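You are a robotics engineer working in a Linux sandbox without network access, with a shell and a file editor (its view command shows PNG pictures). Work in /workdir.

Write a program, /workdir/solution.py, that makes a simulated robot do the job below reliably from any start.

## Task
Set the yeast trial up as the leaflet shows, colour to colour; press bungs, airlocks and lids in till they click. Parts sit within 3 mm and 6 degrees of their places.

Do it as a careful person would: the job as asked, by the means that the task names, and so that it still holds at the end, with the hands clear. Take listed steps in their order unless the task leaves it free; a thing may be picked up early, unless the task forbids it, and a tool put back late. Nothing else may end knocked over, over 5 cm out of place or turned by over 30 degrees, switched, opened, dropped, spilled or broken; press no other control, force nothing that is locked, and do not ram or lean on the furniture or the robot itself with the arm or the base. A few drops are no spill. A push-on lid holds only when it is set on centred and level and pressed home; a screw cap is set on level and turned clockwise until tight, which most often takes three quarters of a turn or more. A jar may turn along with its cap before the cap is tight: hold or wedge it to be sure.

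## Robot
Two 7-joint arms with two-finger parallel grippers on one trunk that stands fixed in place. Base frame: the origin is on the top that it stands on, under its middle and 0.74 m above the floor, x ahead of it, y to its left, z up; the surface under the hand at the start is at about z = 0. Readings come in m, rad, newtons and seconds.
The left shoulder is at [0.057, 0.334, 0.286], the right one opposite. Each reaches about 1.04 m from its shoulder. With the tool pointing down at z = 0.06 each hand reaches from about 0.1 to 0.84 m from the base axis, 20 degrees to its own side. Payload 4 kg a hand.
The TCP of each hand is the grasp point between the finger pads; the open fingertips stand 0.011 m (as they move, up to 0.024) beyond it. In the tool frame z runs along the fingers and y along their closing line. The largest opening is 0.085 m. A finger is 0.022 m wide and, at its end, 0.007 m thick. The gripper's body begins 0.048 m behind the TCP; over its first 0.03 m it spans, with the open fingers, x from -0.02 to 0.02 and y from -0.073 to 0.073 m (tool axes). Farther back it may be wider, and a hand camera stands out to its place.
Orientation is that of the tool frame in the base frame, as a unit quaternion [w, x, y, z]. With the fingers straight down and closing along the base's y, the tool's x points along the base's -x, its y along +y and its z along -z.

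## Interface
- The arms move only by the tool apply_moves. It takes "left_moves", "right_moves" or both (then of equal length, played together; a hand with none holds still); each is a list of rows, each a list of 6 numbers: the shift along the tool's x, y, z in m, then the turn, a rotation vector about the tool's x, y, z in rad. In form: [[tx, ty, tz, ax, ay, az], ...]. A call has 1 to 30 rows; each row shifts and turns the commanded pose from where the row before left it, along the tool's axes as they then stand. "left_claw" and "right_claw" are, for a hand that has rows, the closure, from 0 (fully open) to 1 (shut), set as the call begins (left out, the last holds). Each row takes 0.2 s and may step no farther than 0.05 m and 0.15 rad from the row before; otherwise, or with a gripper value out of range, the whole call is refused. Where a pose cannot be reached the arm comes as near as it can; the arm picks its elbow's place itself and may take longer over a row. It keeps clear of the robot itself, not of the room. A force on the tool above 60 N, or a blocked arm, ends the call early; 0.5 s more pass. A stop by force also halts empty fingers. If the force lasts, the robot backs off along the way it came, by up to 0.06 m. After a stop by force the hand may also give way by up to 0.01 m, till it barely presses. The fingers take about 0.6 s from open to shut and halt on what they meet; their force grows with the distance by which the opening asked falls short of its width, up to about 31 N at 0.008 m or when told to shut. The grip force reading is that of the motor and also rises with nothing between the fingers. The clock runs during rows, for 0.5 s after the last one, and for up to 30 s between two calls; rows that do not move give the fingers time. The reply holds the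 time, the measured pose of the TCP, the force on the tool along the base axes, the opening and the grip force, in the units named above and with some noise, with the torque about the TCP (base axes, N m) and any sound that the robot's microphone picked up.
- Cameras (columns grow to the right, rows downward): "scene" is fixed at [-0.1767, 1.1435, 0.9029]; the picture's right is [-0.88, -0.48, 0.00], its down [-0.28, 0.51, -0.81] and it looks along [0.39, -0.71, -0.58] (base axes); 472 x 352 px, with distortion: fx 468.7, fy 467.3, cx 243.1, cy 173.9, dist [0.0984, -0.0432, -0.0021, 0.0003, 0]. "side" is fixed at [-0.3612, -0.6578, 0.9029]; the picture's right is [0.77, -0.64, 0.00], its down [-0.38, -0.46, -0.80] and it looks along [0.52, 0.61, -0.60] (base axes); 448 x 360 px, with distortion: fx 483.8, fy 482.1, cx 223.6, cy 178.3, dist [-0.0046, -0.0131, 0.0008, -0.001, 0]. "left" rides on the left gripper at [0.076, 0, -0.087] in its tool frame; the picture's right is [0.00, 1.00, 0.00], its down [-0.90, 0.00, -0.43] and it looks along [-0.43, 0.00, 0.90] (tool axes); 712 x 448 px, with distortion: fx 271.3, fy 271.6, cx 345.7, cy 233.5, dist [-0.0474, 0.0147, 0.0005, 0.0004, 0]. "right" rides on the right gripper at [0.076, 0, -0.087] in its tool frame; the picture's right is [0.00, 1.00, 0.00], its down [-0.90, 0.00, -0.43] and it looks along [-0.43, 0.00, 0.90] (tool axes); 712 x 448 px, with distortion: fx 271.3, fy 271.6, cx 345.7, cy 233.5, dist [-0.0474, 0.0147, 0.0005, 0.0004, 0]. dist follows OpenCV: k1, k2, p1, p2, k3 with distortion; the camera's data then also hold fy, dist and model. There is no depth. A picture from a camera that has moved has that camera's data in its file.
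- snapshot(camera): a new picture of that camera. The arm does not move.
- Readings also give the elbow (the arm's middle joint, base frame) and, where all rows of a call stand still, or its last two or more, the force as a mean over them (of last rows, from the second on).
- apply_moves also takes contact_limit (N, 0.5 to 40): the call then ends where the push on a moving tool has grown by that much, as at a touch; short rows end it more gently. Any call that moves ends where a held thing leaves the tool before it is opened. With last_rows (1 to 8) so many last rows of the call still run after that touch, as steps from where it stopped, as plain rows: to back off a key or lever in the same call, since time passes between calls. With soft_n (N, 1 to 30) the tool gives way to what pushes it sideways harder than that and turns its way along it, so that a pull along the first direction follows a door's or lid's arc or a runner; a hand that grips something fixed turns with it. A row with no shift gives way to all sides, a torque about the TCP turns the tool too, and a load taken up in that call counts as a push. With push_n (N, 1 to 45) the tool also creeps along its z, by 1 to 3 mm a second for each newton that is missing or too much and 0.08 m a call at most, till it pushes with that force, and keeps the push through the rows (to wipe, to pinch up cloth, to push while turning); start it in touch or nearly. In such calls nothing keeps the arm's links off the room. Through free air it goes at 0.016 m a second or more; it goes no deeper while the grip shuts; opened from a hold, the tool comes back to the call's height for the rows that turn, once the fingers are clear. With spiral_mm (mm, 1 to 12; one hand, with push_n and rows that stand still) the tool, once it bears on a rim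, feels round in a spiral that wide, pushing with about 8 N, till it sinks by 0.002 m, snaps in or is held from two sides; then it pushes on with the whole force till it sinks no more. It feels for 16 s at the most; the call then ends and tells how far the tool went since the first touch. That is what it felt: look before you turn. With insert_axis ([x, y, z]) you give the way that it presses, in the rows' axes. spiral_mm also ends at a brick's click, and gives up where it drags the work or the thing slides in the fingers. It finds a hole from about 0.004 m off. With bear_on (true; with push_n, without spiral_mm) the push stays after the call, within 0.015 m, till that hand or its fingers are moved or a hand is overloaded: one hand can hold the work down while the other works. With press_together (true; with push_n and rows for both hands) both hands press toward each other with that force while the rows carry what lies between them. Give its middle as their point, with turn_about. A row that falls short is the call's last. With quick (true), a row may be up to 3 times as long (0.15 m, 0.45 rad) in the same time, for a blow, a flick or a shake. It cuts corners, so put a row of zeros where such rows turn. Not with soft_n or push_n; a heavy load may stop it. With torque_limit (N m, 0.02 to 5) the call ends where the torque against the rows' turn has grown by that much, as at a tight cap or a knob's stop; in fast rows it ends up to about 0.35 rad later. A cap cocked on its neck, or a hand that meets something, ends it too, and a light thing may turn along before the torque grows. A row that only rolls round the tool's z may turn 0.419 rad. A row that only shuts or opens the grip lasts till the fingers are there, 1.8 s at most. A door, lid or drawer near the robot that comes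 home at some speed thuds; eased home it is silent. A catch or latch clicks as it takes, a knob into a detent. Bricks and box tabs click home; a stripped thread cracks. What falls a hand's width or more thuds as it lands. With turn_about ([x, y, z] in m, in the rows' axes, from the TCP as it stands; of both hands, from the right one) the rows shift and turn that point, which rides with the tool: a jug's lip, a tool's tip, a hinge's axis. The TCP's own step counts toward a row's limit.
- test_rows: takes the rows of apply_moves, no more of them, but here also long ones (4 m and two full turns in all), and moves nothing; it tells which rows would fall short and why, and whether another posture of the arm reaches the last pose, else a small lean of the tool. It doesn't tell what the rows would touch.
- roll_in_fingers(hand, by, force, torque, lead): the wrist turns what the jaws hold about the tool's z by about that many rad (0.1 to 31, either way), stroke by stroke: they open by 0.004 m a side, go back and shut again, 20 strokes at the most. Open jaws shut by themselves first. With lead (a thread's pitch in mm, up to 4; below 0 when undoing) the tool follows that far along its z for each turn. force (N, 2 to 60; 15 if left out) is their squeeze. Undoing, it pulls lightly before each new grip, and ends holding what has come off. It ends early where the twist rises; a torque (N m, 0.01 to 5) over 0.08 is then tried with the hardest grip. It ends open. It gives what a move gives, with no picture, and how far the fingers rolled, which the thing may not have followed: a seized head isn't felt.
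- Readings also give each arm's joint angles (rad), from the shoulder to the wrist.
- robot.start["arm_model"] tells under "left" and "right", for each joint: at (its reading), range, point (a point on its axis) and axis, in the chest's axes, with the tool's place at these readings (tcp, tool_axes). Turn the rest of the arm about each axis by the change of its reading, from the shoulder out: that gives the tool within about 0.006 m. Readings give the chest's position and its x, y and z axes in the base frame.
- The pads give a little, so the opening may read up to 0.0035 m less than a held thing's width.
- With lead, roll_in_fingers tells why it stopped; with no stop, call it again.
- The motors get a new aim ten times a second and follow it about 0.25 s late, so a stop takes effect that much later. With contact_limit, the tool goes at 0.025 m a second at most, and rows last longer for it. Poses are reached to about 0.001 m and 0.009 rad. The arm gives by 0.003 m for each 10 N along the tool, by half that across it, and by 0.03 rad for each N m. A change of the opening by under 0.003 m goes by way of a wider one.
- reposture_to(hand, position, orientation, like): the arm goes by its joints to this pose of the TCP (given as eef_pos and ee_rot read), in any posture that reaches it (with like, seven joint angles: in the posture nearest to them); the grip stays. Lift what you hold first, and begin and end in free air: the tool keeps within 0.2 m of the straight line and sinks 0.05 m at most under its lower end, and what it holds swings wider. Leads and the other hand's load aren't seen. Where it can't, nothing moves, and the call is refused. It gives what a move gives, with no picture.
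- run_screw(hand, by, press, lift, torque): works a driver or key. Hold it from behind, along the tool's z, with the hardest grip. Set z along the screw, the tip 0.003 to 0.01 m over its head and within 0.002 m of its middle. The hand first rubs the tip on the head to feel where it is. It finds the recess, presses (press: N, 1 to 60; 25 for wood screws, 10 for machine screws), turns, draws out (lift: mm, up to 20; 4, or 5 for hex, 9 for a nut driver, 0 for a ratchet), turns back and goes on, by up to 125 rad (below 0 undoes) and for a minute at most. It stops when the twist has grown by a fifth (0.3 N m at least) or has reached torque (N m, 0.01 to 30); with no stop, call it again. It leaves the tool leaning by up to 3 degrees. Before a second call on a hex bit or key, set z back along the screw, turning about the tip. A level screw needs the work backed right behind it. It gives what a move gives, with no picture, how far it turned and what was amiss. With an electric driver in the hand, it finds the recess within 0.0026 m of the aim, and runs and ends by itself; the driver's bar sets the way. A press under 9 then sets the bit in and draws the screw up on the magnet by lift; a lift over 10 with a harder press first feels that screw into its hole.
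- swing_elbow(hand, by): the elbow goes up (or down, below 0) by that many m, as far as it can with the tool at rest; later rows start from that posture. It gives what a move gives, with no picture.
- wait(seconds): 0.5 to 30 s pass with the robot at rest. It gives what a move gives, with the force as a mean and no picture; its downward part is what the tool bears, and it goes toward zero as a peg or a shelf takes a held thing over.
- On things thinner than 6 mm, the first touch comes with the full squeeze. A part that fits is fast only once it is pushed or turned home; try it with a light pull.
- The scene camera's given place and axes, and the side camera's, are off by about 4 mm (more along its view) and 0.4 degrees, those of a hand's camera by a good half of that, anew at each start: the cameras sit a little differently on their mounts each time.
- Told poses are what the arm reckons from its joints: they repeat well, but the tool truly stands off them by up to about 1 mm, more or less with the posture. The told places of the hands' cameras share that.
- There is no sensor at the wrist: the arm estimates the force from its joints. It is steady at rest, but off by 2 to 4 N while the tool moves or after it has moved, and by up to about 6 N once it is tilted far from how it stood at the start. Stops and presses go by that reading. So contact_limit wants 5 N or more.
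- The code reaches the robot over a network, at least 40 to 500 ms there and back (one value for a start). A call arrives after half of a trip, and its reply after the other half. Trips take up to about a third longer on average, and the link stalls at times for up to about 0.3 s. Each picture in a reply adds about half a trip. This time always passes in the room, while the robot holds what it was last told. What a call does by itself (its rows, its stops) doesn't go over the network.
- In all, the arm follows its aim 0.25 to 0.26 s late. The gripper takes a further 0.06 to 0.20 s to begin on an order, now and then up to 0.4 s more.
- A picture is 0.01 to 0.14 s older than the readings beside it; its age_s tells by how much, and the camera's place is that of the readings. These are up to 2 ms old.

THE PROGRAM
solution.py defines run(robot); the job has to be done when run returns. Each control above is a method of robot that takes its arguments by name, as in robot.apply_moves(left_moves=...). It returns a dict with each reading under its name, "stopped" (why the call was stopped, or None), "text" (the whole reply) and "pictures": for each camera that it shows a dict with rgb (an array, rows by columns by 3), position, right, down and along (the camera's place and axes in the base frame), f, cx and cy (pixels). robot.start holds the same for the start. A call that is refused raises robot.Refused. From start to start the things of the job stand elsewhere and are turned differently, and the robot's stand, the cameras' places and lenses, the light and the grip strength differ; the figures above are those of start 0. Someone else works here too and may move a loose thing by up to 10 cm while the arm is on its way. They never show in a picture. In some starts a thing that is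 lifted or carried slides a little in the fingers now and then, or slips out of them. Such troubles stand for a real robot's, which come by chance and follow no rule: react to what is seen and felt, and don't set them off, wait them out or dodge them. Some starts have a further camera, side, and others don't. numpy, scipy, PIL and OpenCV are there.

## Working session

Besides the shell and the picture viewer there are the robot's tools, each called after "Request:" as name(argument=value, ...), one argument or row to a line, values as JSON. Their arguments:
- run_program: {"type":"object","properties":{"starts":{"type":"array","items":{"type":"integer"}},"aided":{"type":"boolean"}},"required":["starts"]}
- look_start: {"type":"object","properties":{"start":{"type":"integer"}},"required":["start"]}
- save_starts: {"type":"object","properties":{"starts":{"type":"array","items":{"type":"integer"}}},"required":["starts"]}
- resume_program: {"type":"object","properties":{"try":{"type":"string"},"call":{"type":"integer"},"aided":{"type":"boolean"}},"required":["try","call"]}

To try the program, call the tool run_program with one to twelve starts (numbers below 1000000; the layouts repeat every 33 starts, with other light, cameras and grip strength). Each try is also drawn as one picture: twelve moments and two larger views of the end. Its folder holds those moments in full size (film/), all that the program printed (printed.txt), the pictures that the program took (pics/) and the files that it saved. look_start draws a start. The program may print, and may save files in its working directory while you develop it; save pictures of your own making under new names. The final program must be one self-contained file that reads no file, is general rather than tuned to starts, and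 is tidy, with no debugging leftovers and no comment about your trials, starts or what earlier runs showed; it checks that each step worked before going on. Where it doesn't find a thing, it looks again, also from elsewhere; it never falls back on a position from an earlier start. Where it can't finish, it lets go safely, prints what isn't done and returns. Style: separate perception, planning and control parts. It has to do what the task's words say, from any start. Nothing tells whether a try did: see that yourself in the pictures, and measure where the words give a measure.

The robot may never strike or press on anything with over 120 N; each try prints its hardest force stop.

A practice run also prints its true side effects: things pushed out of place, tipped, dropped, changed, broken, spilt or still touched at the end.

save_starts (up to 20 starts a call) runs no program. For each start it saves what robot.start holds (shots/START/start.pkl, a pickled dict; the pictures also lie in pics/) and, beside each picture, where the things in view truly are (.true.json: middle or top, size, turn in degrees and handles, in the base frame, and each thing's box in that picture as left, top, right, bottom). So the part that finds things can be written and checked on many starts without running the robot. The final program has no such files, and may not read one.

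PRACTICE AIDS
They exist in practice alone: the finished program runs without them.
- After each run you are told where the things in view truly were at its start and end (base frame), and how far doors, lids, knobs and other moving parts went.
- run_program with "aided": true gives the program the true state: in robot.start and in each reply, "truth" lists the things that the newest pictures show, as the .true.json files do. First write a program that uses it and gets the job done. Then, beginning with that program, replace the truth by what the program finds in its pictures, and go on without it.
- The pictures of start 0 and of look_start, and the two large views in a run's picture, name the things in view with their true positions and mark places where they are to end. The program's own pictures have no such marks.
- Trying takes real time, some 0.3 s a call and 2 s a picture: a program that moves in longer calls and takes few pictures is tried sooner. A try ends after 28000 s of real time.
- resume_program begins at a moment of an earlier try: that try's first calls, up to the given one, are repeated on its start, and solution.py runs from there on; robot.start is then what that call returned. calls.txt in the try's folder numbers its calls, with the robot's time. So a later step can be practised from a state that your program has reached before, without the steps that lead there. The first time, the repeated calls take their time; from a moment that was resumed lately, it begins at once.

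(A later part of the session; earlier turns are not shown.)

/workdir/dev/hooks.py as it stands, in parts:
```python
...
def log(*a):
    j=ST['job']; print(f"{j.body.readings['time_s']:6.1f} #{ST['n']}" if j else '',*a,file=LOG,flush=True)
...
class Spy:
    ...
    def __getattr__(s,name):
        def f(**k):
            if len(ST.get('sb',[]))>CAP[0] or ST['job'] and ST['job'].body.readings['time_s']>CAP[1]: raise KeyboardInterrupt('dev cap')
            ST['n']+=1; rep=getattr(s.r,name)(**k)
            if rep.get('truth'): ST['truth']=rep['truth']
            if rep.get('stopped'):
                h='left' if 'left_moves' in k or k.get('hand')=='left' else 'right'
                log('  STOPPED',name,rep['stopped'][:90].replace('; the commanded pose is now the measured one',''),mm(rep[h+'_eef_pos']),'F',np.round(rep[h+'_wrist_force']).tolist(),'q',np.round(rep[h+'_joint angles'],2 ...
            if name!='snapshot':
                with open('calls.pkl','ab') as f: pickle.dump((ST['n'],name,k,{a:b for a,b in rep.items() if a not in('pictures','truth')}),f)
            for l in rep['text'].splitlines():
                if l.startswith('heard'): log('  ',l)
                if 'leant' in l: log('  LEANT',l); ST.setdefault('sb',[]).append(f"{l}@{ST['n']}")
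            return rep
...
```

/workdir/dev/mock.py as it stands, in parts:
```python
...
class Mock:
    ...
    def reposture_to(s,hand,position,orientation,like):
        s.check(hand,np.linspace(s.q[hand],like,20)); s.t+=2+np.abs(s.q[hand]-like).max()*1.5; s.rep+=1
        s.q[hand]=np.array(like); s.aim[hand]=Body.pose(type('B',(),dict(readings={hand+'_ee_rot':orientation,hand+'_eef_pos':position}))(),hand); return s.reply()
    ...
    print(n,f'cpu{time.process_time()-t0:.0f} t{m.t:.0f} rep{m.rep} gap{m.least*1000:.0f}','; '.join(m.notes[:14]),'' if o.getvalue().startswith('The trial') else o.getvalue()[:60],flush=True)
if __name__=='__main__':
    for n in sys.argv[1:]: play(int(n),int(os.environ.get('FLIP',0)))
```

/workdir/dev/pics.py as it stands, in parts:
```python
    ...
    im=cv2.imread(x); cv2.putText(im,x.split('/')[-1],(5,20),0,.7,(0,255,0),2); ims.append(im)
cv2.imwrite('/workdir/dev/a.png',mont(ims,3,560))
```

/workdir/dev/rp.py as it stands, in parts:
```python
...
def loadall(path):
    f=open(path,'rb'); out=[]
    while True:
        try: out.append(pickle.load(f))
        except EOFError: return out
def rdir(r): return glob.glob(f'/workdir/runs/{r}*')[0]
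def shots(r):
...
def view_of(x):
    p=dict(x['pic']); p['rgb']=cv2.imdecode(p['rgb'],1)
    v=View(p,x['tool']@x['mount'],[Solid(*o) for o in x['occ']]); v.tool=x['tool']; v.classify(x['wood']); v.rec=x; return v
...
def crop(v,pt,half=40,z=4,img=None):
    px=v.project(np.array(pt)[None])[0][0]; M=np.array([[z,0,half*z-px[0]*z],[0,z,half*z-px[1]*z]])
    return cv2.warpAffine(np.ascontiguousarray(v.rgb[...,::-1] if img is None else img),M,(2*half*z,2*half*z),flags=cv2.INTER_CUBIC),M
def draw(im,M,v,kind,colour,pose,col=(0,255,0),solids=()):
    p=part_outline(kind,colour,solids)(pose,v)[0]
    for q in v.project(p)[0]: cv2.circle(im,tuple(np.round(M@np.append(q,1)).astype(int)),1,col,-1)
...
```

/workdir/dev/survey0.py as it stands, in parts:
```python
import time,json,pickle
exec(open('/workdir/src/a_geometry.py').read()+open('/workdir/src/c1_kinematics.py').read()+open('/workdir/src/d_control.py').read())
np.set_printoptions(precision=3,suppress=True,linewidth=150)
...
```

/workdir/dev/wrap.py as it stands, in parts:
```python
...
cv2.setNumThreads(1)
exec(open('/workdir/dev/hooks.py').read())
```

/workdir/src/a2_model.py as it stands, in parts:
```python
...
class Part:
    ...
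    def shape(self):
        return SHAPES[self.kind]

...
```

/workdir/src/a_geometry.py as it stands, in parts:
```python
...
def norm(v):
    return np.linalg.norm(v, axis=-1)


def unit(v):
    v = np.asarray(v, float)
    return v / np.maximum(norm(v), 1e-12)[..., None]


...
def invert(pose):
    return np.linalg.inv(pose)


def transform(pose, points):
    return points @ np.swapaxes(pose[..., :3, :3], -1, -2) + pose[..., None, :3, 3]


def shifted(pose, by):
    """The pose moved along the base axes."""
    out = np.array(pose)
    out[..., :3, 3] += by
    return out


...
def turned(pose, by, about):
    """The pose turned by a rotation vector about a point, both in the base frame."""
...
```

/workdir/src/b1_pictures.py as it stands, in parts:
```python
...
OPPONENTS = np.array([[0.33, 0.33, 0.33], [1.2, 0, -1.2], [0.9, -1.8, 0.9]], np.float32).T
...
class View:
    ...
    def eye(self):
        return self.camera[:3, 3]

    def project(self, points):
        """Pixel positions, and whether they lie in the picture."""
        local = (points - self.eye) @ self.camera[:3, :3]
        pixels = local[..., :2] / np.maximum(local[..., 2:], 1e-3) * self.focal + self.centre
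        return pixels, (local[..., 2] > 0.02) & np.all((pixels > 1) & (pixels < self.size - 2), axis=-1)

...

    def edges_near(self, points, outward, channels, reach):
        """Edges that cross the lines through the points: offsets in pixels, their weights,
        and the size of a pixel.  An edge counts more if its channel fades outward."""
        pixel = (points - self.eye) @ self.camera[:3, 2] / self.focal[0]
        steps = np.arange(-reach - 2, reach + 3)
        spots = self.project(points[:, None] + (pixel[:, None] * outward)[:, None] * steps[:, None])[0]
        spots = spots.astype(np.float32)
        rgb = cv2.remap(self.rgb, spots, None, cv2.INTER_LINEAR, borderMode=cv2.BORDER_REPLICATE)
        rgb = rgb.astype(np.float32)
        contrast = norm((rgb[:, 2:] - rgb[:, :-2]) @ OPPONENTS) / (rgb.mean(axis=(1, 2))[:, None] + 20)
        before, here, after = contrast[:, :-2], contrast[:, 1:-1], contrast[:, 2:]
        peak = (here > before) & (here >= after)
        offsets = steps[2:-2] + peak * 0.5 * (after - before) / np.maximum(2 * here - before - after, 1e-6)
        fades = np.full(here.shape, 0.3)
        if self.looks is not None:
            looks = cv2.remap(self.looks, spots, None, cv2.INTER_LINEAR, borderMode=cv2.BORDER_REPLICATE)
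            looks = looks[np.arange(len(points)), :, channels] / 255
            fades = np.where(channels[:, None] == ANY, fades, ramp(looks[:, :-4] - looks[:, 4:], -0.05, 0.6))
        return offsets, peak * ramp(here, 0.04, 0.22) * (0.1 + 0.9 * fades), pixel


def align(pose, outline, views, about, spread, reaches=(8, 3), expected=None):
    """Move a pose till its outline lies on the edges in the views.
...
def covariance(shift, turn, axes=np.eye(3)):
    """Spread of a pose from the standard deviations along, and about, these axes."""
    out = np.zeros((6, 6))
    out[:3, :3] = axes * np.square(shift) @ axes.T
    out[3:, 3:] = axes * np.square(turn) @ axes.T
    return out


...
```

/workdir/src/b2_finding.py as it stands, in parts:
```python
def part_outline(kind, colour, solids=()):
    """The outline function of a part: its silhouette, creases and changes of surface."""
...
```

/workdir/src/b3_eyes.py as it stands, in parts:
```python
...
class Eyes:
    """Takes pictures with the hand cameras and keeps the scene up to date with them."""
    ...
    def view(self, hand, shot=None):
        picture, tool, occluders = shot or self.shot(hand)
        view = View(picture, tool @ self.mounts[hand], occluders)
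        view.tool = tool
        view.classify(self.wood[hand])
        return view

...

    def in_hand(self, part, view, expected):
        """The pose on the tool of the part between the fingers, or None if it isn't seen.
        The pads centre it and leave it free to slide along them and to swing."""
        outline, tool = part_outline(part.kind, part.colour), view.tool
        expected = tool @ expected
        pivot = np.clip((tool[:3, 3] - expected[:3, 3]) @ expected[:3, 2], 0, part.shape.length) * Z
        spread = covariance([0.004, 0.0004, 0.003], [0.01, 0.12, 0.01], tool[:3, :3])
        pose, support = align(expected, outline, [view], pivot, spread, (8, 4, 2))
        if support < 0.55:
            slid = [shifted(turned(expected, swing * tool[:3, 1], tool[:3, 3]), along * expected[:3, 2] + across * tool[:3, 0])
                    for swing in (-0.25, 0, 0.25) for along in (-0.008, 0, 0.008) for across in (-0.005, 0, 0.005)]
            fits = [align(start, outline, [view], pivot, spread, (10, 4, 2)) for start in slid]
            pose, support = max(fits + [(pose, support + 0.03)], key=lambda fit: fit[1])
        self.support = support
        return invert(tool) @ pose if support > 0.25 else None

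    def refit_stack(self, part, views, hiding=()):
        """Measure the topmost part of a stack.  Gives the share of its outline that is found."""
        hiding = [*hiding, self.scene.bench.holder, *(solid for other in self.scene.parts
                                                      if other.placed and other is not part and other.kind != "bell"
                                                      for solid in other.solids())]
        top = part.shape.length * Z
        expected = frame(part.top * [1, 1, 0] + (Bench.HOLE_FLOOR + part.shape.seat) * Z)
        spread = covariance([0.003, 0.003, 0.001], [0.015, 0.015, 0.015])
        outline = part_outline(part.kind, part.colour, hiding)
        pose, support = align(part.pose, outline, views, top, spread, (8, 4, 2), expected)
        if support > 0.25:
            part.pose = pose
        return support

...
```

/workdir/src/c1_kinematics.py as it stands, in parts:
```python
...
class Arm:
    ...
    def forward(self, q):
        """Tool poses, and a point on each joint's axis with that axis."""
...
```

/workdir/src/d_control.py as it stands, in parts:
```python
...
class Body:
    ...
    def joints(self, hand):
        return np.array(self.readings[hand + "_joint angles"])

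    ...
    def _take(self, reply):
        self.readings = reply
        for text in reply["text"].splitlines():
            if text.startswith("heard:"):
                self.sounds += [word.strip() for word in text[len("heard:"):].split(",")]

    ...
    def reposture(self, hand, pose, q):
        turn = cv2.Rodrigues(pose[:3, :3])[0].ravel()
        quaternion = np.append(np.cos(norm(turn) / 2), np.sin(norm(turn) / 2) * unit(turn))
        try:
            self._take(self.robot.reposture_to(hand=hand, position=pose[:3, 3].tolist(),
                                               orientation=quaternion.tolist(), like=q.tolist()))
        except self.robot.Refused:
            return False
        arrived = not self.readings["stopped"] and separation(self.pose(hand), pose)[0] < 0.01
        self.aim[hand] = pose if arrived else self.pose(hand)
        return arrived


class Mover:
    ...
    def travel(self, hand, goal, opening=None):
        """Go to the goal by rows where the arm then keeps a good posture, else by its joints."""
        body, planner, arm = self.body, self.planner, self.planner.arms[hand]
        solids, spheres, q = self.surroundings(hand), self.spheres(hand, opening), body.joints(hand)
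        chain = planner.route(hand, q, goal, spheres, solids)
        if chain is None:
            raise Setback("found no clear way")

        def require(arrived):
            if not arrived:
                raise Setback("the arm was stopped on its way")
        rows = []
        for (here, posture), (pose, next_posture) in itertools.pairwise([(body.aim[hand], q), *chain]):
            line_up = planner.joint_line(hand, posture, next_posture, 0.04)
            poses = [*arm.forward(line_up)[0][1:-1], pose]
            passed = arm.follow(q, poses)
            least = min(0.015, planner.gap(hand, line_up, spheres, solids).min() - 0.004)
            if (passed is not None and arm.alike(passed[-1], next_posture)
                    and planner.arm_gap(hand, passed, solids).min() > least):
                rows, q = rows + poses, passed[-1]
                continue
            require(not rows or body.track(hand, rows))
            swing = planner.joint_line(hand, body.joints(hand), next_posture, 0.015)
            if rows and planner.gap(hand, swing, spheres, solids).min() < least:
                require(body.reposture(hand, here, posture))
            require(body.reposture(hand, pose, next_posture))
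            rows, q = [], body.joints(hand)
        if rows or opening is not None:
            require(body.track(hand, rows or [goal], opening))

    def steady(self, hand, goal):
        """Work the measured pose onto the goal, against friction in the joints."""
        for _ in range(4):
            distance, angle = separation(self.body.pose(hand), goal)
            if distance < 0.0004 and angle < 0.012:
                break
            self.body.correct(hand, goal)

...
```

```bash
cd /workdir && cut -c1-170 runs/023_start1/log.txt | grep -v "refit " | head -150
```

```text
 278.4 #189 == y-airlock right FIT yellow c2.8 phi75 h77 lean21 w32 [196.4, -140.9, 28.0] cpu4
 302.5 #198   grip 31.6
 303.9 #200   hand y-airlock s0.75 d [-0.2, -1.4, 1.4] -0.4deg err[-0.0, 0.6, -0.3] tilt90/90
 312.5 #201   reposture right True
 313.5 #203   hand y-airlock s0.56 d [-0.0, -0.1, 0.2] 0.1deg err[-0.1, 1.7, 0.2] tilt0/0
 314.9 #205   hand y-airlock s0.57 d [-0.0, -0.0, 0.0] -0.1deg err[-0.4, 1.8, 0.6] tilt0/0
 314.9 #205   stack y-bung 2 s0.66 top [350.9, -121.1, 169.6] err[0.9, -0.1, 0.6] tilt0/0
 316.4 #207   hand y-airlock s0.57 d [0.0, -0.0, -0.1] 0.1deg err[-0.0, 1.2, 0.5] tilt0/0
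 316.4 #207   stack y-bung 3 s0.64 top [350.8, -121.2, 169.6] err[0.8, -0.2, 0.6] tilt0/0
 317.9 #208   steady [0.1, -0.1, 0.3]
 324.9 #216    heard: snap
 325.7 #216   press airlock True lag 1.1 F [0.0, 3.0, 2.0] w 31.6
 325.7 #216   insert y-airlock True off [-0.7, 1.1, -0.3] F [0.0, 3.0, 2.0]
 328.1 #219   stack y-airlock 1 s0.44 top [350.9, -120.1, 237.2] err[0.9, 1.0, 0.2] tilt0/0
 328.1 #219 == r-airlock left FIT red c0.5 phi60 h68 lean30 w32 [344.4, -353.9, 28.0] cpu5
 345.9 #227   grip 31.6
 347.3 #229   hand r-airlock s0.82 d [-1.0, 0.1, 0.6] -0.7deg err[0.0, 0.5, -0.5] tilt89/90
 356.1 #232   hand r-airlock s0.62 d [-0.1, -0.1, 0.4] 0.3deg err[-0.0, -1.0, -0.9] tilt0/0
 358.0 #234   hand r-airlock s0.64 d [-0.1, 0.0, -0.0] -0.1deg err[-0.6, -1.6, -0.6] tilt0/1
 358.0 #234   stack r-bung 2 s0.68 top [349.3, -27.5, 169.4] err[0.3, 1.5, 0.4] tilt0/0
 359.3 #236   hand r-airlock s0.61 d [0.1, -0.0, 0.0] 0.3deg err[-0.2, -1.0, 0.2] tilt0/1
 359.3 #236   stack r-bung 3 s0.68 top [349.4, -27.3, 169.5] err[0.4, 1.7, 0.5] tilt0/0
 363.8 #241   steady [0.5, 0.2, -0.2]
 370.5 #248    heard: snap
 371.3 #248   press airlock True lag 1.9 F [1.0, -1.0, -1.0] w 31.6
 371.3 #248   insert r-airlock True off [1.1, 0.6, -0.0] F [1.0, -1.0, -1.0]
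 373.9 #251   stack r-airlock 1 s0.48 top [349.3, -28.8, 236.8] err[0.1, 0.2, -0.2] tilt0/0
 373.9 #251 == b-airlock left FIT blue c0.4 phi60 h81 lean30 w32 [209.1, -528.0, 28.0] cpu7
 387.9 #258   grip 31.6
 389.4 #260   hand b-airlock s0.78 d [-0.4, 0.3, 0.6] -0.0deg err[-0.4, -0.2, -0.3] tilt90/90
 390.6 #262   reposture left False
 390.6 #262 SETBACK the arm was stopped on its way []
 395.7 #263   reposture left True
 395.7 #264   hand b-airlock s0.74 d [-0.0, 0.0, 0.1] -0.1deg err[-0.1, 0.3, -0.3] tilt90/90
 402.0 #269 == b-airlock left FIT blue c1.1 phi60 h55 lean33 w32 [181.0, -119.4, 28.0] cpu9
 410.6 #276   grip 30.8
 411.9 #278   hand b-airlock s0.69 d [-0.9, -0.3, 1.3] 0.3deg err[0.1, 0.0, -1.2] tilt90/90
 418.3 #280   reposture left True
 424.3 #281   reposture left True
 425.3 #283   hand b-airlock s0.60 d [0.2, -0.0, -0.1] 0.2deg err[1.8, -0.7, -0.4] tilt0/0
 426.4 #285   hand b-airlock s0.58 d [-0.2, -0.0, 0.3] -0.1deg err[2.3, -1.0, -0.5] tilt0/0
 426.4 #285   stack b-bung 2 s0.52 top [348.5, -211.6, 168.9] err[-0.5, -0.6, -0.1] tilt0/0
 427.8 #287   hand b-airlock s0.62 d [0.1, 0.0, -0.2] 0.0deg err[2.0, -0.5, 0.5] tilt0/0
 427.8 #287   stack b-bung 3 s0.53 top [348.3, -211.5, 169.0] err[-0.7, -0.5, 0.0] tilt0/0
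 429.1 #288   steady [0.1, 0.0, -0.2]
 435.9 #295    heard: snap
 436.7 #295   press airlock True lag 1.5 F [3.0, -2.0, 2.0] w 30.8
 436.7 #295   insert b-airlock True off [0.4, 0.3, 0.5] F [3.0, -2.0, 2.0]
 436.7 #296    heard: pop
 439.2 #298   stack b-airlock 1 s0.41 top [347.6, -211.2, 236.7] err[-1.3, -0.1, -0.3] tilt0/0
 452.4 #302   stack b-bung 1 s0.70 top [348.8, -210.4, 168.9] err[-0.2, 0.6, -0.1] tilt0/0
 455.9 #305    heard: snap
 456.7 #305   press bung True lag 2.2 F [2.0, 1.0, 5.0] w 27.3
 459.6 #307   AGAIN b-bung True
 459.6 #307 == --bell right FIT yellow c0.4 phi15 h52 lean15 w20 [439.1, -316.8, 30.0] cpu11
 469.6 #314   grip 19.5
 471.0 #316   hand --bell s0.59 d [0.4, -0.1, -0.9] 0.4deg err[-0.2, 0.2, 1.2] tilt0/0
 478.8 #319   hand --bell s0.54 d [-0.2, -0.0, -1.9] -6.8deg err[1.9, 2.5, 1.7] tilt7/1
 480.2 #321   hand --bell s0.60 d [0.2, -0.2, -0.3] 0.0deg err[2.0, 3.2, 2.5] tilt7/1
 480.2 #321   stack y-airlock 2 s0.55 top [350.4, -119.9, 236.9] err[0.2, 1.1, -0.1] tilt0/0
 481.5 #323   hand --bell s0.50 d [-4.7, 0.2, -8.5] -9.4deg err[1.3, 2.3, 11.6] tilt9/6
 481.5 #323   stack y-airlock 3 s0.54 top [350.3, -120.0, 237.0] err[0.4, 1.2, -0.0] tilt0/0
 484.0 #325   steady [-0.1, 0.2, 0.2]
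 485.6 #327   STOPPED apply_moves stopped in row 4 (right hand): the force on the tool changed by as much as was asked; the  [346.1, -123.8, 269.5] F [-1.0, 1.0, 2.0] q [
 486.9 #327   insert --bell False off [0.7, 1.1, 15.6] F [-1.0, 1.0, 2.0]
 488.5 #329   hand --bell s0.55 d [2.2, 0.1, 8.3] 3.7deg err[1.2, 1.8, 3.5] tilt4/16
 488.5 #329   stack y-airlock 1 s0.52 top [350.6, -119.6, 237.5] err[0.4, 1.3, 0.5] tilt0/0
 489.6 #331   hand --bell s0.47 d [2.9, -0.0, -0.9] 5.1deg err[2.7, 3.0, 4.3] tilt5/11
 489.6 #331   stack y-airlock 2 s0.50 top [350.7, -119.7, 237.6] err[0.5, 1.2, 0.6] tilt0/0
 492.6 #334   steady [-0.0, 0.0, 0.4]
 495.9 #336   insert --bell True off [0.1, -0.1, -0.3] F [-2.0, -1.0, 0.0]
 498.5 #339   stack --bell 1 s0.00 top [350.7, -119.7, 222.0] err[2.7, 3.3, 0.0] tilt0/0
 498.5 #339 == --bell left FIT red c0.4 phi15 h52 lean15 w20 [274.6, -371.0, 30.0] cpu14
 519.0 #348   grip 19.9
 520.4 #350   hand --bell s0.56 d [0.4, 0.4, -2.0] -1.5deg err[0.1, 0.1, -1.7] tilt1/0
 524.7 #352   hand --bell s0.47 d [0.2, 0.1, 0.1] 2.4deg err[-1.7, -0.2, -1.0] tilt2/1
 526.0 #354   hand --bell s0.55 d [1.0, -0.2, -4.4] -7.5deg err[3.3, 0.4, 2.4] tilt5/1
 526.0 #354   stack r-airlock 2 s0.52 top [349.7, -28.9, 236.6] err[0.5, 0.1, -0.4] tilt0/0
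 527.3 #356   hand --bell s0.46 d [-5.2, -0.1, -8.8] -10.2deg err[2.7, 0.1, 12.1] tilt10/6
 527.3 #356   stack r-airlock 3 s0.50 top [349.5, -28.9, 236.7] err[0.7, 0.2, -0.3] tilt0/0
 532.3 #361   steady [-0.2, 0.6, -0.2]
 533.9 #363   STOPPED apply_moves stopped in row 6 (left hand): the force on the tool changed by as much as was asked; the c [340.5, -29.6, 261.1] F [0.0, -0.0, -1.0] q [
 535.6 #363   insert --bell False off [-0.4, -0.6, 10.7] F [0.0, -0.0, -1.0]
 537.2 #365   hand --bell s0.52 d [0.0, 0.2, 9.2] -0.5deg err[1.1, 0.3, 2.9] tilt1/16
 537.2 #365   stack r-airlock 1 s0.60 top [350.3, -28.7, 237.4] err[1.1, 0.3, 0.4] tilt0/0
 538.3 #367   hand --bell s0.45 d [0.3, -0.1, -9.2] 0.9deg err[0.6, -0.5, 11.8] tilt1/16
 538.3 #367   stack r-airlock 2 s0.60 top [350.4, -28.8, 237.6] err[1.1, 0.2, 0.6] tilt0/0
 538.3 #368    heard: pop
 543.1 #372   steady [0.1, 0.0, -0.1]
 544.7 #374   STOPPED apply_moves stopped in row 4 (left hand): the force on the tool changed by as much as was asked; the c [341.7, -28.6, 267.3] F [1.0, -2.0, 1.0] q [0
 546.1 #374   insert --bell False off [-0.1, 0.3, 15.9] F [1.0, -2.0, 1.0]
 547.7 #376   hand --bell s0.54 d [3.0, -0.2, -0.8] 6.0deg err[-0.2, -0.1, 12.1] tilt6/25
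 547.7 #376   stack r-airlock 1 s0.58 top [350.0, -28.8, 237.7] err[0.9, 0.1, -0.3] tilt0/0
 548.9 #378   hand --bell s0.53 d [-0.8, -0.1, -1.1] -1.9deg err[1.0, 0.0, 13.5] tilt2/19
 548.9 #378   stack r-airlock 2 s0.56 top [348.9, -29.0, 237.5] err[0.6, -0.0, -0.5] tilt1/0
 553.6 #383   steady [0.3, 0.1, 1.0]
 555.3 #385   STOPPED apply_moves stopped in row 5 (left hand): the force on the tool changed by as much as was asked; the c [340.4, -29.0, 261.6] F [2.0, 0.0, 1.0] q [0.
 557.0 #385   insert --bell False off [1.1, 0.1, 11.6] F [2.0, 0.0, 1.0]
 558.5 #387   hand --bell s0.57 d [0.6, 0.0, 1.3] 1.1deg err[1.5, 0.1, 12.3] tilt1/18
 558.5 #387   stack r-airlock 1 s0.59 top [350.5, -28.8, 237.1] err[0.5, 0.3, 0.1] tilt0/0
 559.6 #389   hand --bell s0.52 d [-1.3, -0.0, -2.3] -3.8deg err[1.4, -0.4, 13.9] tilt4/17
 559.6 #389   stack r-airlock 2 s0.56 top [349.6, -28.8, 236.6] err[0.3, 0.2, -0.4] tilt1/0
 564.2 #394   steady [0.3, 0.1, -0.6]
 565.6 #396   STOPPED apply_moves stopped in row 4 (left hand): the force on the tool changed by as much as was asked; the c [341.2, -29.1, 266.4] F [2.0, -0.0, 0.0] q [0
 567.0 #396   insert --bell False off [-0.5, -0.3, 18.7] F [2.0, -0.0, 0.0]
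 568.4 #398   hand --bell s0.54 d [0.0, -0.0, -0.2] 1.2deg err[-1.3, 0.1, 13.7] tilt1/27
 568.4 #398   stack r-airlock 1 s0.60 top [349.5, -29.2, 237.6] err[0.4, -0.1, -0.4] tilt0/0
 569.5 #400   hand --bell s0.53 d [-1.1, -0.0, -0.3] -1.7deg err[-1.0, -0.2, 14.0] tilt1/25
 569.5 #400   stack r-airlock 2 s0.58 top [349.0, -29.1, 237.4] err[0.4, -0.0, -0.6] tilt0/0
 574.1 #405   steady [0.4, -0.0, -0.3]
 575.7 #407   STOPPED apply_moves stopped in row 4 (left hand): the force on the tool changed by as much as was asked; the c [340.1, -31.3, 266.4] F [3.0, -0.0, -0.0] q [
 577.1 #407   insert --bell False off [-0.5, -0.9, 18.5] F [3.0, -0.0, -0.0]
 578.5 #409   hand --bell s0.56 d [1.8, 0.0, 0.5] 2.9deg err[-0.5, 0.3, 13.7] tilt3/27
 578.5 #409   stack r-airlock 1 s0.60 top [350.2, -29.1, 237.1] err[1.0, -0.0, 0.1] tilt0/0
 579.6 #411   hand --bell s0.54 d [-2.5, -0.1, -2.7] -5.8deg err[-0.7, 0.1, 16.3] tilt6/24
 579.6 #411   stack r-airlock 2 s0.53 top [349.2, -29.2, 236.9] err[0.8, -0.3, -0.1] tilt1/0
 582.0 #413   steady [-0.2, -0.0, -0.2]
 584.3 #415   insert --bell False off [-0.1, -0.8, 23.0] F [2.0, -4.0, -0.0]
```

```bash
cd /workdir && export OPENBLAS_NUM_THREADS=1 && rm -f dev/[abc].png && cat > dev/v1.py <<'EOF'
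# crops of the in-hand views:  v1.py run n n n ...
from rp import *
R=shots(sys.argv[1]); N=[int(a) for a in sys.argv[2:]]; out=[]
for x in R:
    if x['n'] in N:
        v=view_of(x); pt=v.tool[:3,3]+v.tool[:3,2]*float(os.environ.get('D',0.03))
        im,M=crop(v,pt,int(os.environ.get('H',75)),int(os.environ.get('ZM',3)))
        cv2.putText(im,str(x['n']),(5,20),0,.7,(0,255,0),2)
        if os.environ.get('DRAW'):
            for k,c,h in x['load']: draw(im,M,v,k,c,v.tool@h)
        out.append(im)
c=int(os.environ.get('C',4))
while len(out)%c: out.append(out[0]*0)
cv2.imwrite('/workdir/dev/a.png',np.vstack([np.hstack(out[i:i+c]) for i in range(0,len(out),c)]))
EOF
python3 dev/v1.py 023 316 319 321 323 329 339 350 352 354 356 365 367; python3 - <<'EOF'
import sys; sys.path.insert(0,'/workdir/dev')
from rp import *
for n,name,k,rep in loadall(rdir('023')+'/calls.pkl'):
    if n in (261,295,296,297): print(n,name,{a:(np.round(b,4).tolist() if a.endswith('moves') and len(b)<3 else b if not a.endswith('moves') else len(b)) for a,b in k.items()},rep['left_wrist_force'],rep['left_moment'],rep['left_gripper_force'],rep['left_gripper_width'],rep['left_joint angles'])
EOF
grep -n "^ *\(73\|74\)\b" runs/023_start1/calls.txt | cut -c1-400; grep -i -n refus runs/023_start1/calls.txt | cut -c1-400
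```

```text
261 apply_moves {'left_moves': [[0.0035, 0.0015, -0.0305, -0.0039, 0.0029, 0.0043], [-0.001, -0.0022, -0.0308, 0.0026, 0.0025, -0.0073]]} [0.7, -1.3, -2.4] [0.13, 0.18, -0.09] 34.8 0.0316 [1.145, 1.084, -0.412, 0.749, 0.141, 0.873, 0.422]
295 apply_moves {'left_moves': [[0.0007, -0.0, 0.0004, 0.0, 0.0, -0.0]]} [3.2, -1.9, 1.5] [0.12, -0.24, 0.38] 11.8 0.0308 [1.223, 0.778, -0.511, 1.759, 1.618, 1.309, 0.766]
296 apply_moves {'left_moves': [[0.0, 0.0, -0.0, 0.0, 0.0, -0.0]], 'left_claw': 0.34352941176470586} [2.4, -1.1, -0.8] [0.1, 0.04, 0.29] 0.1 0.0558 [1.225, 0.78, -0.511, 1.759, 1.618, 1.311, 0.764]
297 apply_moves {'left_moves': 4} [3.0, -2.7, -0.9] [0.04, 0.16, 0.27] 0.0 0.0558 [1.312, 0.703, -0.581, 1.782, 1.503, 1.424, 0.777]
73:73 133.2 s snapshot
74:74 134.3 s apply_moves
```

View /workdir/dev/a.png

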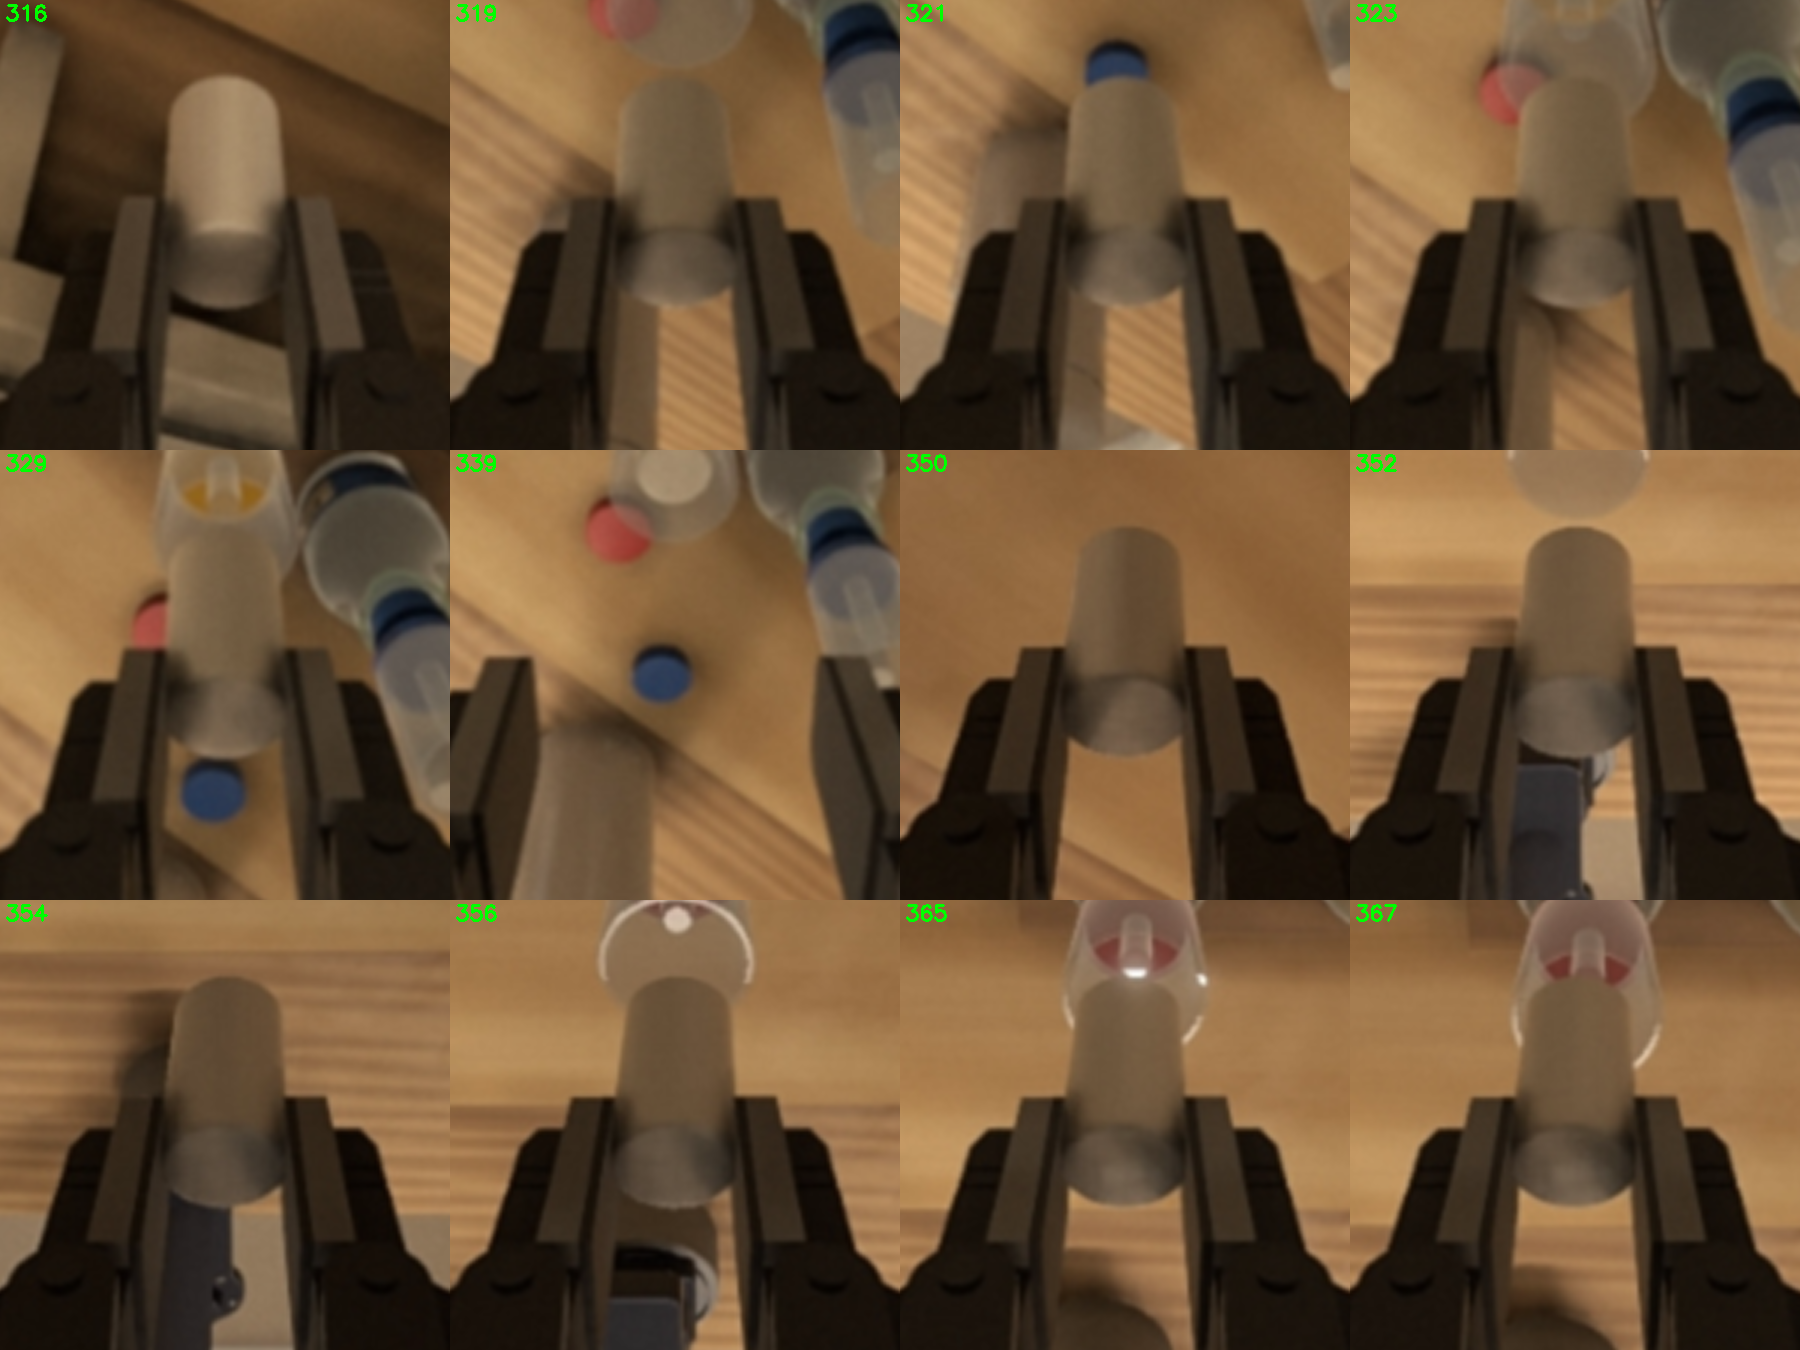

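```bash
cd /workdir && export OPENBLAS_NUM_THREADS=1 && python3 - <<'EOF'
s=open('src/b1_pictures.py').read()
s=s.replace('''    def edges_near(self''','''    @functools.cached_property
    def slopes(self):
        """How the colour changes to the right and downward, as a share of the brightness."""
        rgb = self.rgb.astype(np.float32)
        level = cv2.blur(rgb.mean(axis=2), (9, 9))[..., None] + 20
        return [cv2.Sobel(rgb @ OPPONENTS, cv2.CV_32F, *way, scale=0.25) / level for way in ((1, 0), (0, 1))]

    def edge_strength(self, points, outward):
        """How plainly (0 to 1) an edge runs through each point, square to its outward direction."""
        pixels, inside = self.project(points)
        normal = unit(self.project(points + 0.001 * outward)[0] - pixels)[..., None].astype(np.float32)
        right, down = (cv2.remap(slope, pixels.astype(np.float32), None, cv2.INTER_LINEAR) for slope in self.slopes)
        across = norm(normal[..., 0, :] * right + normal[..., 1, :] * down)
        along = norm(normal[..., 1, :] * right - normal[..., 0, :] * down)
        strength = np.maximum(across - 1.5 * along, 0)
        return inside * strength / (strength + 0.04)

    def edges_near(self''')
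open('src/b1_pictures.py','w').write(s)
EOF
cat > dev/t30.py <<'EOF'
# in-hand estimator test
from rp import *
def scan(part,view,expected,steps,size):
    tool=view.tool
    points,outward,_=part_outline(part.kind,part.colour)(expected,view)
    k=max(1,len(points)//110); points,outward=points[::k],outward[::k]
    ch=np.array(list(itertools.product(*(np.arange(-n,n+1) for n in steps))))*size
    pivot=tool[:3,3]+tool[:3,2]*.01
    moves=shifted(turned(np.tile(np.eye(4),(len(ch),1,1)),ch[:,2:]*tool[:3,1],pivot),ch[:,:1]*tool[:3,0]+ch[:,1:2]*tool[:3,2])
    sc=view.edge_strength(transform(moves,points),outward@np.swapaxes(moves[:,:3,:3],1,2)).mean(axis=1)
    return moves@expected,sc,ch
if __name__=='__main__':
  for run in sys.argv[1:]:
    R=shots(run); first=None; prev=None
    for x in R:
        if not x['load']: first=None; continue
        k,c,h=x['load'][0]; v=view_of(x); part=Part(k,c,v.tool@h)
        if first is None: first=h; cnt=0
        cnt+=1
        if cnt>4: continue
        e=v.tool@first; t0=time.process_time()
        P,sc,ch=scan(part,v,e,(10,10,10),np.array([.001,.001,.025]))
        near=(np.abs(ch)<=[.0011,.0011,.026]).all(1); far=(np.abs(ch)>[.0031,.0031,.08]).any(1)
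        b=sc.argmax(); bf=np.where(far,sc,0).argmax()
        print(x['n'],k,f'near{sc[near].max():.2f} far{sc[bf]:.2f}',(ch[bf]*[1000,1000,57.3]).round().tolist(),f'best{sc[b]:.2f}',(ch[b]*[1000,1000,57.3]).round().tolist(),f'med{np.median(sc):.2f} t{time.process_time()-t0:.2f}')
EOF
python3 dev/t30.py 023; python3 dev/t30.py 015_start6 | head -28
```

```text
200 airlock near0.60 far0.55 [-1.0, 3.0, -6.0] best0.60 [0.0, 1.0, -1.0] med0.30 t0.41
203 airlock near0.59 far0.55 [-1.0, 5.0, 1.0] best0.59 [0.0, 1.0, 0.0] med0.29 t0.28
205 airlock near0.60 far0.55 [-1.0, 4.0, 0.0] best0.60 [0.0, 1.0, 0.0] med0.30 t0.27
207 airlock near0.59 far0.55 [-1.0, 4.0, 1.0] best0.59 [0.0, 1.0, 0.0] med0.29 t0.28
229 airlock near0.82 far0.78 [1.0, -4.0, -1.0] best0.82 [0.0, -1.0, -1.0] med0.43 t0.24
232 airlock near0.74 far0.74 [-2.0, 4.0, 1.0] best0.74 [-2.0, 4.0, 1.0] med0.40 t0.24
234 airlock near0.75 far0.74 [-2.0, 4.0, 1.0] best0.75 [-1.0, 1.0, 0.0] med0.41 t0.24
236 airlock near0.74 far0.74 [-2.0, 4.0, 1.0] best0.74 [-1.0, 2.0, 0.0] med0.40 t0.24
260 airlock near0.78 far0.69 [-1.0, 1.0, 6.0] best0.78 [0.0, 0.0, 0.0] med0.40 t0.29
264 airlock near0.77 far0.68 [-1.0, 2.0, 6.0] best0.77 [0.0, 0.0, 0.0] med0.38 t0.30
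278 airlock near0.78 far0.75 [-2.0, 4.0, 0.0] best0.78 [-1.0, 2.0, 1.0] med0.38 t0.22
283 airlock near0.77 far0.79 [-3.0, 5.0, 1.0] best0.79 [-3.0, 5.0, 1.0] med0.39 t0.22
285 airlock near0.76 far0.77 [-3.0, 5.0, 3.0] best0.78 [-1.0, 2.0, 1.0] med0.40 t0.22
287 airlock near0.77 far0.79 [-3.0, 5.0, 3.0] best0.79 [-1.0, 2.0, 0.0] med0.38 t0.22
316 bell near0.64 far0.68 [6.0, -6.0, -6.0] best0.68 [6.0, -6.0, -6.0] med0.36 t0.14
319 bell near0.48 far0.54 [6.0, -5.0, -9.0] best0.54 [6.0, -5.0, -9.0] med0.29 t0.14
321 bell near0.48 far0.55 [6.0, -6.0, -6.0] best0.55 [6.0, -6.0, -6.0] med0.34 t0.13
323 bell near0.44 far0.50 [5.0, -4.0, -7.0] best0.50 [5.0, -4.0, -7.0] med0.28 t0.14
350 bell near0.62 far0.62 [6.0, -8.0, -4.0] best0.63 [1.0, -2.0, 0.0] med0.34 t0.14
352 bell near0.57 far0.59 [3.0, -4.0, -3.0] best0.59 [3.0, -4.0, -3.0] med0.31 t0.14
354 bell near0.60 far0.64 [7.0, -8.0, -7.0] best0.64 [7.0, -8.0, -7.0] med0.33 t0.14
356 bell near0.58 far0.61 [7.0, -8.0, -7.0] best0.61 [7.0, -8.0, -7.0] med0.33 t0.14
98 bottle near0.72 far0.67 [4.0, -2.0, -1.0] best0.72 [0.0, 1.0, 0.0] med0.29 t0.57
100 bottle near0.71 far0.65 [4.0, -2.0, -1.0] best0.71 [0.0, 1.0, 0.0] med0.31 t0.41
102 bottle near0.71 far0.65 [4.0, -3.0, -1.0] best0.71 [1.0, 0.0, 0.0] med0.30 t0.44
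104 bottle near0.75 far0.68 [4.0, -3.0, -1.0] best0.75 [1.0, 0.0, 0.0] med0.31 t0.41
125 bottle near0.78 far0.73 [4.0, -3.0, -4.0] best0.78 [2.0, -2.0, -1.0] med0.32 t0.25
127 bottle near0.76 far0.71 [4.0, -2.0, -4.0] best0.76 [0.0, 0.0, 0.0] med0.32 t0.25
129 bottle near0.77 far0.72 [4.0, -2.0, -4.0] best0.77 [0.0, 0.0, 0.0] med0.33 t0.24
131 bottle near0.76 far0.71 [4.0, -3.0, -4.0] best0.76 [0.0, 0.0, 0.0] med0.33 t0.24
153 bottle near0.74 far0.73 [4.0, -3.0, -1.0] best0.74 [1.0, 0.0, 0.0] med0.33 t0.42
155 bottle near0.73 far0.73 [4.0, -3.0, -3.0] best0.73 [1.0, -1.0, 0.0] med0.33 t0.55
157 bottle near0.76 far0.75 [4.0, -3.0, -1.0] best0.76 [1.0, 0.0, 0.0] med0.32 t0.42
159 bottle near0.73 far0.72 [4.0, -3.0, -1.0] best0.73 [1.0, -1.0, 0.0] med0.34 t0.42
180 bung near0.74 far0.66 [3.0, -4.0, -1.0] best0.74 [0.0, 0.0, 0.0] med0.26 t0.16
182 bung near0.70 far0.67 [4.0, -4.0, -4.0] best0.70 [1.0, -1.0, -1.0] med0.25 t0.17
184 bung near0.72 far0.65 [3.0, -5.0, 0.0] best0.72 [0.0, 0.0, 0.0] med0.28 t0.16
186 bung near0.70 far0.64 [3.0, -4.0, -1.0] best0.70 [0.0, 0.0, 0.0] med0.25 t0.16
207 bung near0.76 far0.67 [3.0, -2.0, -6.0] best0.76 [0.0, 0.0, 0.0] med0.26 t0.16
209 bung near0.79 far0.72 [-3.0, 4.0, 0.0] best0.79 [0.0, 0.0, 0.0] med0.30 t0.16
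211 bung near0.79 far0.72 [2.0, -1.0, -6.0] best0.79 [-1.0, 1.0, 0.0] med0.28 t0.19
213 bung near0.79 far0.71 [-3.0, 4.0, 0.0] best0.79 [-1.0, 1.0, 0.0] med0.29 t0.16
233 bung near0.81 far0.82 [-4.0, 6.0, 0.0] best0.84 [-1.0, 2.0, 1.0] med0.33 t0.17
235 bung near0.82 far0.82 [-3.0, 4.0, 0.0] best0.83 [-2.0, 3.0, 0.0] med0.35 t0.16
237 bung near0.81 far0.79 [-3.0, 4.0, 0.0] best0.82 [-1.0, 2.0, -1.0] med0.32 t0.16
239 bung near0.81 far0.79 [-3.0, 5.0, -1.0] best0.82 [-1.0, 2.0, 0.0] med0.35 t0.16
260 airlock near0.76 far0.71 [0.0, 1.0, 6.0] best0.76 [0.0, 0.0, 1.0] med0.35 t0.29
264 airlock near0.74 far0.70 [-1.0, 3.0, 6.0] best0.74 [0.0, 0.0, 1.0] med0.33 t0.24
266 airlock near0.72 far0.69 [-1.0, 3.0, 6.0] best0.74 [-1.0, 2.0, 1.0] med0.33 t0.26
268 airlock near0.73 far0.69 [-1.0, 3.0, 6.0] best0.74 [-1.0, 2.0, 1.0] med0.33 t0.24
```

```bash
cd /workdir && export OPENBLAS_NUM_THREADS=1 && python3 - <<'EOF'
s=open('src/b3_eyes.py').read()
a=s.index("    def in_hand(")
b=s.index("    def refit_stack")
s=s[:a]+'''    def in_hand(self, part, view, expected):
        """The pose on the tool of the part between the fingers, or None if it isn't seen.
        The pads centre it and leave it free to slide along them and to swing."""
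        outline, tool = part_outline(part.kind, part.colour), view.tool
        expected = tool @ expected
        ends = np.outer([0, part.shape.length], Z)
        pivot = np.clip((tool[:3, 3] - expected[:3, 3]) @ expected[:3, 2], 0, part.shape.length) * Z
        spread = covariance([0.004, 0.0004, 0.003], [0.01, 0.12, 0.01], tool[:3, :3])

        def fit(start, freedom, reaches):
            """Gives a rating, in which a large slide counts as unlikely, and the pose."""
            pose = align(start, outline, [view], pivot, spread * freedom ** 2, reaches)[0]
            slide = norm(transform(pose, ends) - transform(expected, ends)).mean()
            return view.outline_strength(outline, pose) - 0.13 * np.tanh(slide / 0.01), pose
        fits = [fit(expected, 0.1, (3, 2)), fit(expected, 0.3, (6, 3, 2)), fit(expected, 1, (8, 4, 2))]
        if max(rating for rating, _ in fits) < 0.68:
            swung = [turned(expected, swing * tool[:3, 1], tool[:3, 3]) for swing in (-0.22, 0, 0.22)]
            slides = [along * expected[:3, 2] + across * tool[:3, 0]
                      for along in (-0.012, -0.005, 0, 0.005) for across in (-0.005, 0, 0.005)]
            fits += [fit(shifted(start, slide), 0.3, (8, 4, 2)) for start in swung for slide in slides]
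        self.support, pose = max(fits, key=lambda result: result[0])
        return invert(tool) @ pose if self.support > 0.3 else None

'''+s[b:]
s=s.replace('''                                                      if other.placed and other is not part and other.kind != "bell"
''','''                                                      if other.placed and other is not part and other.kind != "bell"
                                                      and (part.kind, other.placed) != ("bell", part.placed)
''')
open('src/b3_eyes.py','w').write(s)
s=open('src/b1_pictures.py').read()
a=s.index("    def edge_strength(")
b=s.index("    def edges_near")
s=s[:a]+'''    def outline_strength(self, outline, pose):
        """How plainly (0 to 1) edges run along the outline of a body at this pose."""
        points, outward, _ = outline(pose, self)
        if len(points) < 10:
            return 0.0
        pixels = self.project(points)[0]
        x, y = unit(self.project(points + 0.001 * outward)[0] - pixels).T[..., None]
        right, down = (cv2.remap(slope, pixels[None].astype(np.float32), None, cv2.INTER_LINEAR)[0]
                       for slope in self.slopes)
        strength = np.maximum(norm(x * right + y * down) - 1.5 * norm(y * right - x * down), 0)
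        return np.mean(strength / (strength + 0.04))

'''+s[b:]
open('src/b1_pictures.py','w').write(s)
EOF
cat > dev/t30.py <<'EOF'
# in-hand estimator test: error of the foot (across, along), unperturbed and after made-up slides
from rp import *
E=Eyes(None,None,None); rng=np.random.default_rng(0); res={}
for run in sys.argv[1:]:
    R=shots(run); first=None
    for x in R:
        if not x['load']: first=None; continue
        k,c,h=x['load'][0]
        if k not in os.environ.get('K',k): continue
        if first is None: cnt=0
        cnt+=1
        if cnt>4: continue
        v=view_of(x); part=Part(k,c,v.tool@h)
        if first is None: first=E.in_hand(part,v,h); cur=first; continue
        def er(p):
            if p is None: return [99,99,99]
            d=invert(first)@p; return [norm(d[:2,3])*1000,abs(d[2,3])*1000,np.degrees(np.arccos(min(1,d[2,2])))]
        t0=time.process_time(); cur=E.in_hand(part,v,cur); r=res.setdefault(k,dict(a=[],b=[],s=[],t=[])); r['a'].append(er(cur)); r['s'].append(E.support); r['t'].append(time.process_time()-t0)
        if cur is None: cur=first
        for _ in range(2):
            e=shifted(turned(first,Y*rng.uniform(-.2,.2),np.zeros(3)),first[:3,2]*rng.uniform(0,.008)+X*rng.uniform(-.002,.002))
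            r['b'].append(er(E.in_hand(part,v,e)))
for k,r in res.items(): print(k,len(r['a']),'still max',np.max(r['a'],0).round(1),'slid med',np.median(r['b'],0).round(1),'90%',np.percentile(r['b'],90,0).round(1),'max',np.max(r['b'],0).round(1),'s',np.min(r['s']).round(2),np.median(r['s']).round(2),'t',np.mean(r['t']).round(2))
EOF
python3 dev/t30.py 023 015_start6
```

```text
airlock 31 still max [1.5 0.3 1.1] slid med [0.8 0.2 0.7] 90% [2.7 0.6 2.8] max [5.9 0.9 4.2] s 0.58 0.61 t 0.19
bell 6 still max [2.  2.3 3. ] slid med [2.5 3.4 3.4] 90% [3.8 5.1 7.1] max [4.4 6.  7.4] s 0.47 0.56 t 0.24
bottle 9 still max [0.3 0.1 0.2] slid med [0.1 0.3 0.2] 90% [0.3 2.  1. ] max [0.5 3.6 1.8] s 0.7 0.75 t 0.04
bung 9 still max [0.5 0.6 0.1] slid med [0.8 0.9 0.5] 90% [1.1 1.7 0.9] max [1.3 1.9 1.5] s 0.72 0.78 t 0.03
```

```bash
cd /workdir && python3 - <<'EOF'
s=open('src/d_control.py').read()
s=s.replace('''        try:
            self._take(self.robot.reposture_to(hand=hand, position=pose[:3, 3].tolist(),
                                               orientation=quaternion.tolist(), like=q.tolist()))
        except self.robot.Refused:
            return False
''','''        self._take(self.robot.reposture_to(hand=hand, position=pose[:3, 3].tolist(),
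                                           orientation=quaternion.tolist(), like=q.tolist()))
''')
s=s.replace('''                require(body.reposture(hand, here, posture))
            require(body.reposture(hand, pose, next_posture))
''','''                require(self.swing(hand, here, posture))
            require(self.swing(hand, pose, next_posture))
''')
s=s.replace('''    def steady(self''','''    def swing(self, hand, pose, posture, halvings=2):
        """Go by the joints; in halves, if the whole way is refused.  Tells whether it arrived."""
        try:
            return self.body.reposture(hand, pose, posture)
        except self.body.robot.Refused:
            half = (self.body.joints(hand) + posture) / 2
            ends = (self.planner.arms[hand].forward(half)[0][0], half), (pose, posture)
            return halvings > 0 and all(self.swing(hand, *end, halvings - 1) for end in ends)

    def steady(self''')
open('src/d_control.py','w').write(s)
s=open('dev/hooks.py').read()
s=s.replace("            ST['n']+=1; rep=getattr(s.r,name)(**k)","""            try: rep=getattr(s.r,name)(**k)
            except s.Refused as e: log('  REFUSED',name,str(e)[:200]); raise
            ST['n']+=1""")
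open('dev/hooks.py','w').write(s)
EOF
ls runs/023_start1/state*; tail -3 runs/023_start1/calls.txt; sed -n '258,264p' runs/023_start1/calls.txt; echo /workdir/runs/023_start1/state307.pkl > dev/resume.txt; sed -n '305,308p' runs/023_start1/calls.txt
```

```text
runs/023_start1/state189.pkl
runs/023_start1/state219.pkl
runs/023_start1/state251.pkl
runs/023_start1/state269.pkl
runs/023_start1/state307.pkl
runs/023_start1/state339.pkl
412 582.0 s apply_moves
413 583.6 s apply_moves
414 584.3 s apply_moves
258 387.9 s apply_moves
259 389.4 s apply_moves
260 389.5 s snapshot
261 390.6 s apply_moves
262 395.7 s reposture_to
263 395.9 s snapshot
264 397.4 s apply_moves
305 458.3 s apply_moves
306 459.6 s apply_moves
307 463.8 s apply_moves
308 463.9 s snapshot
```

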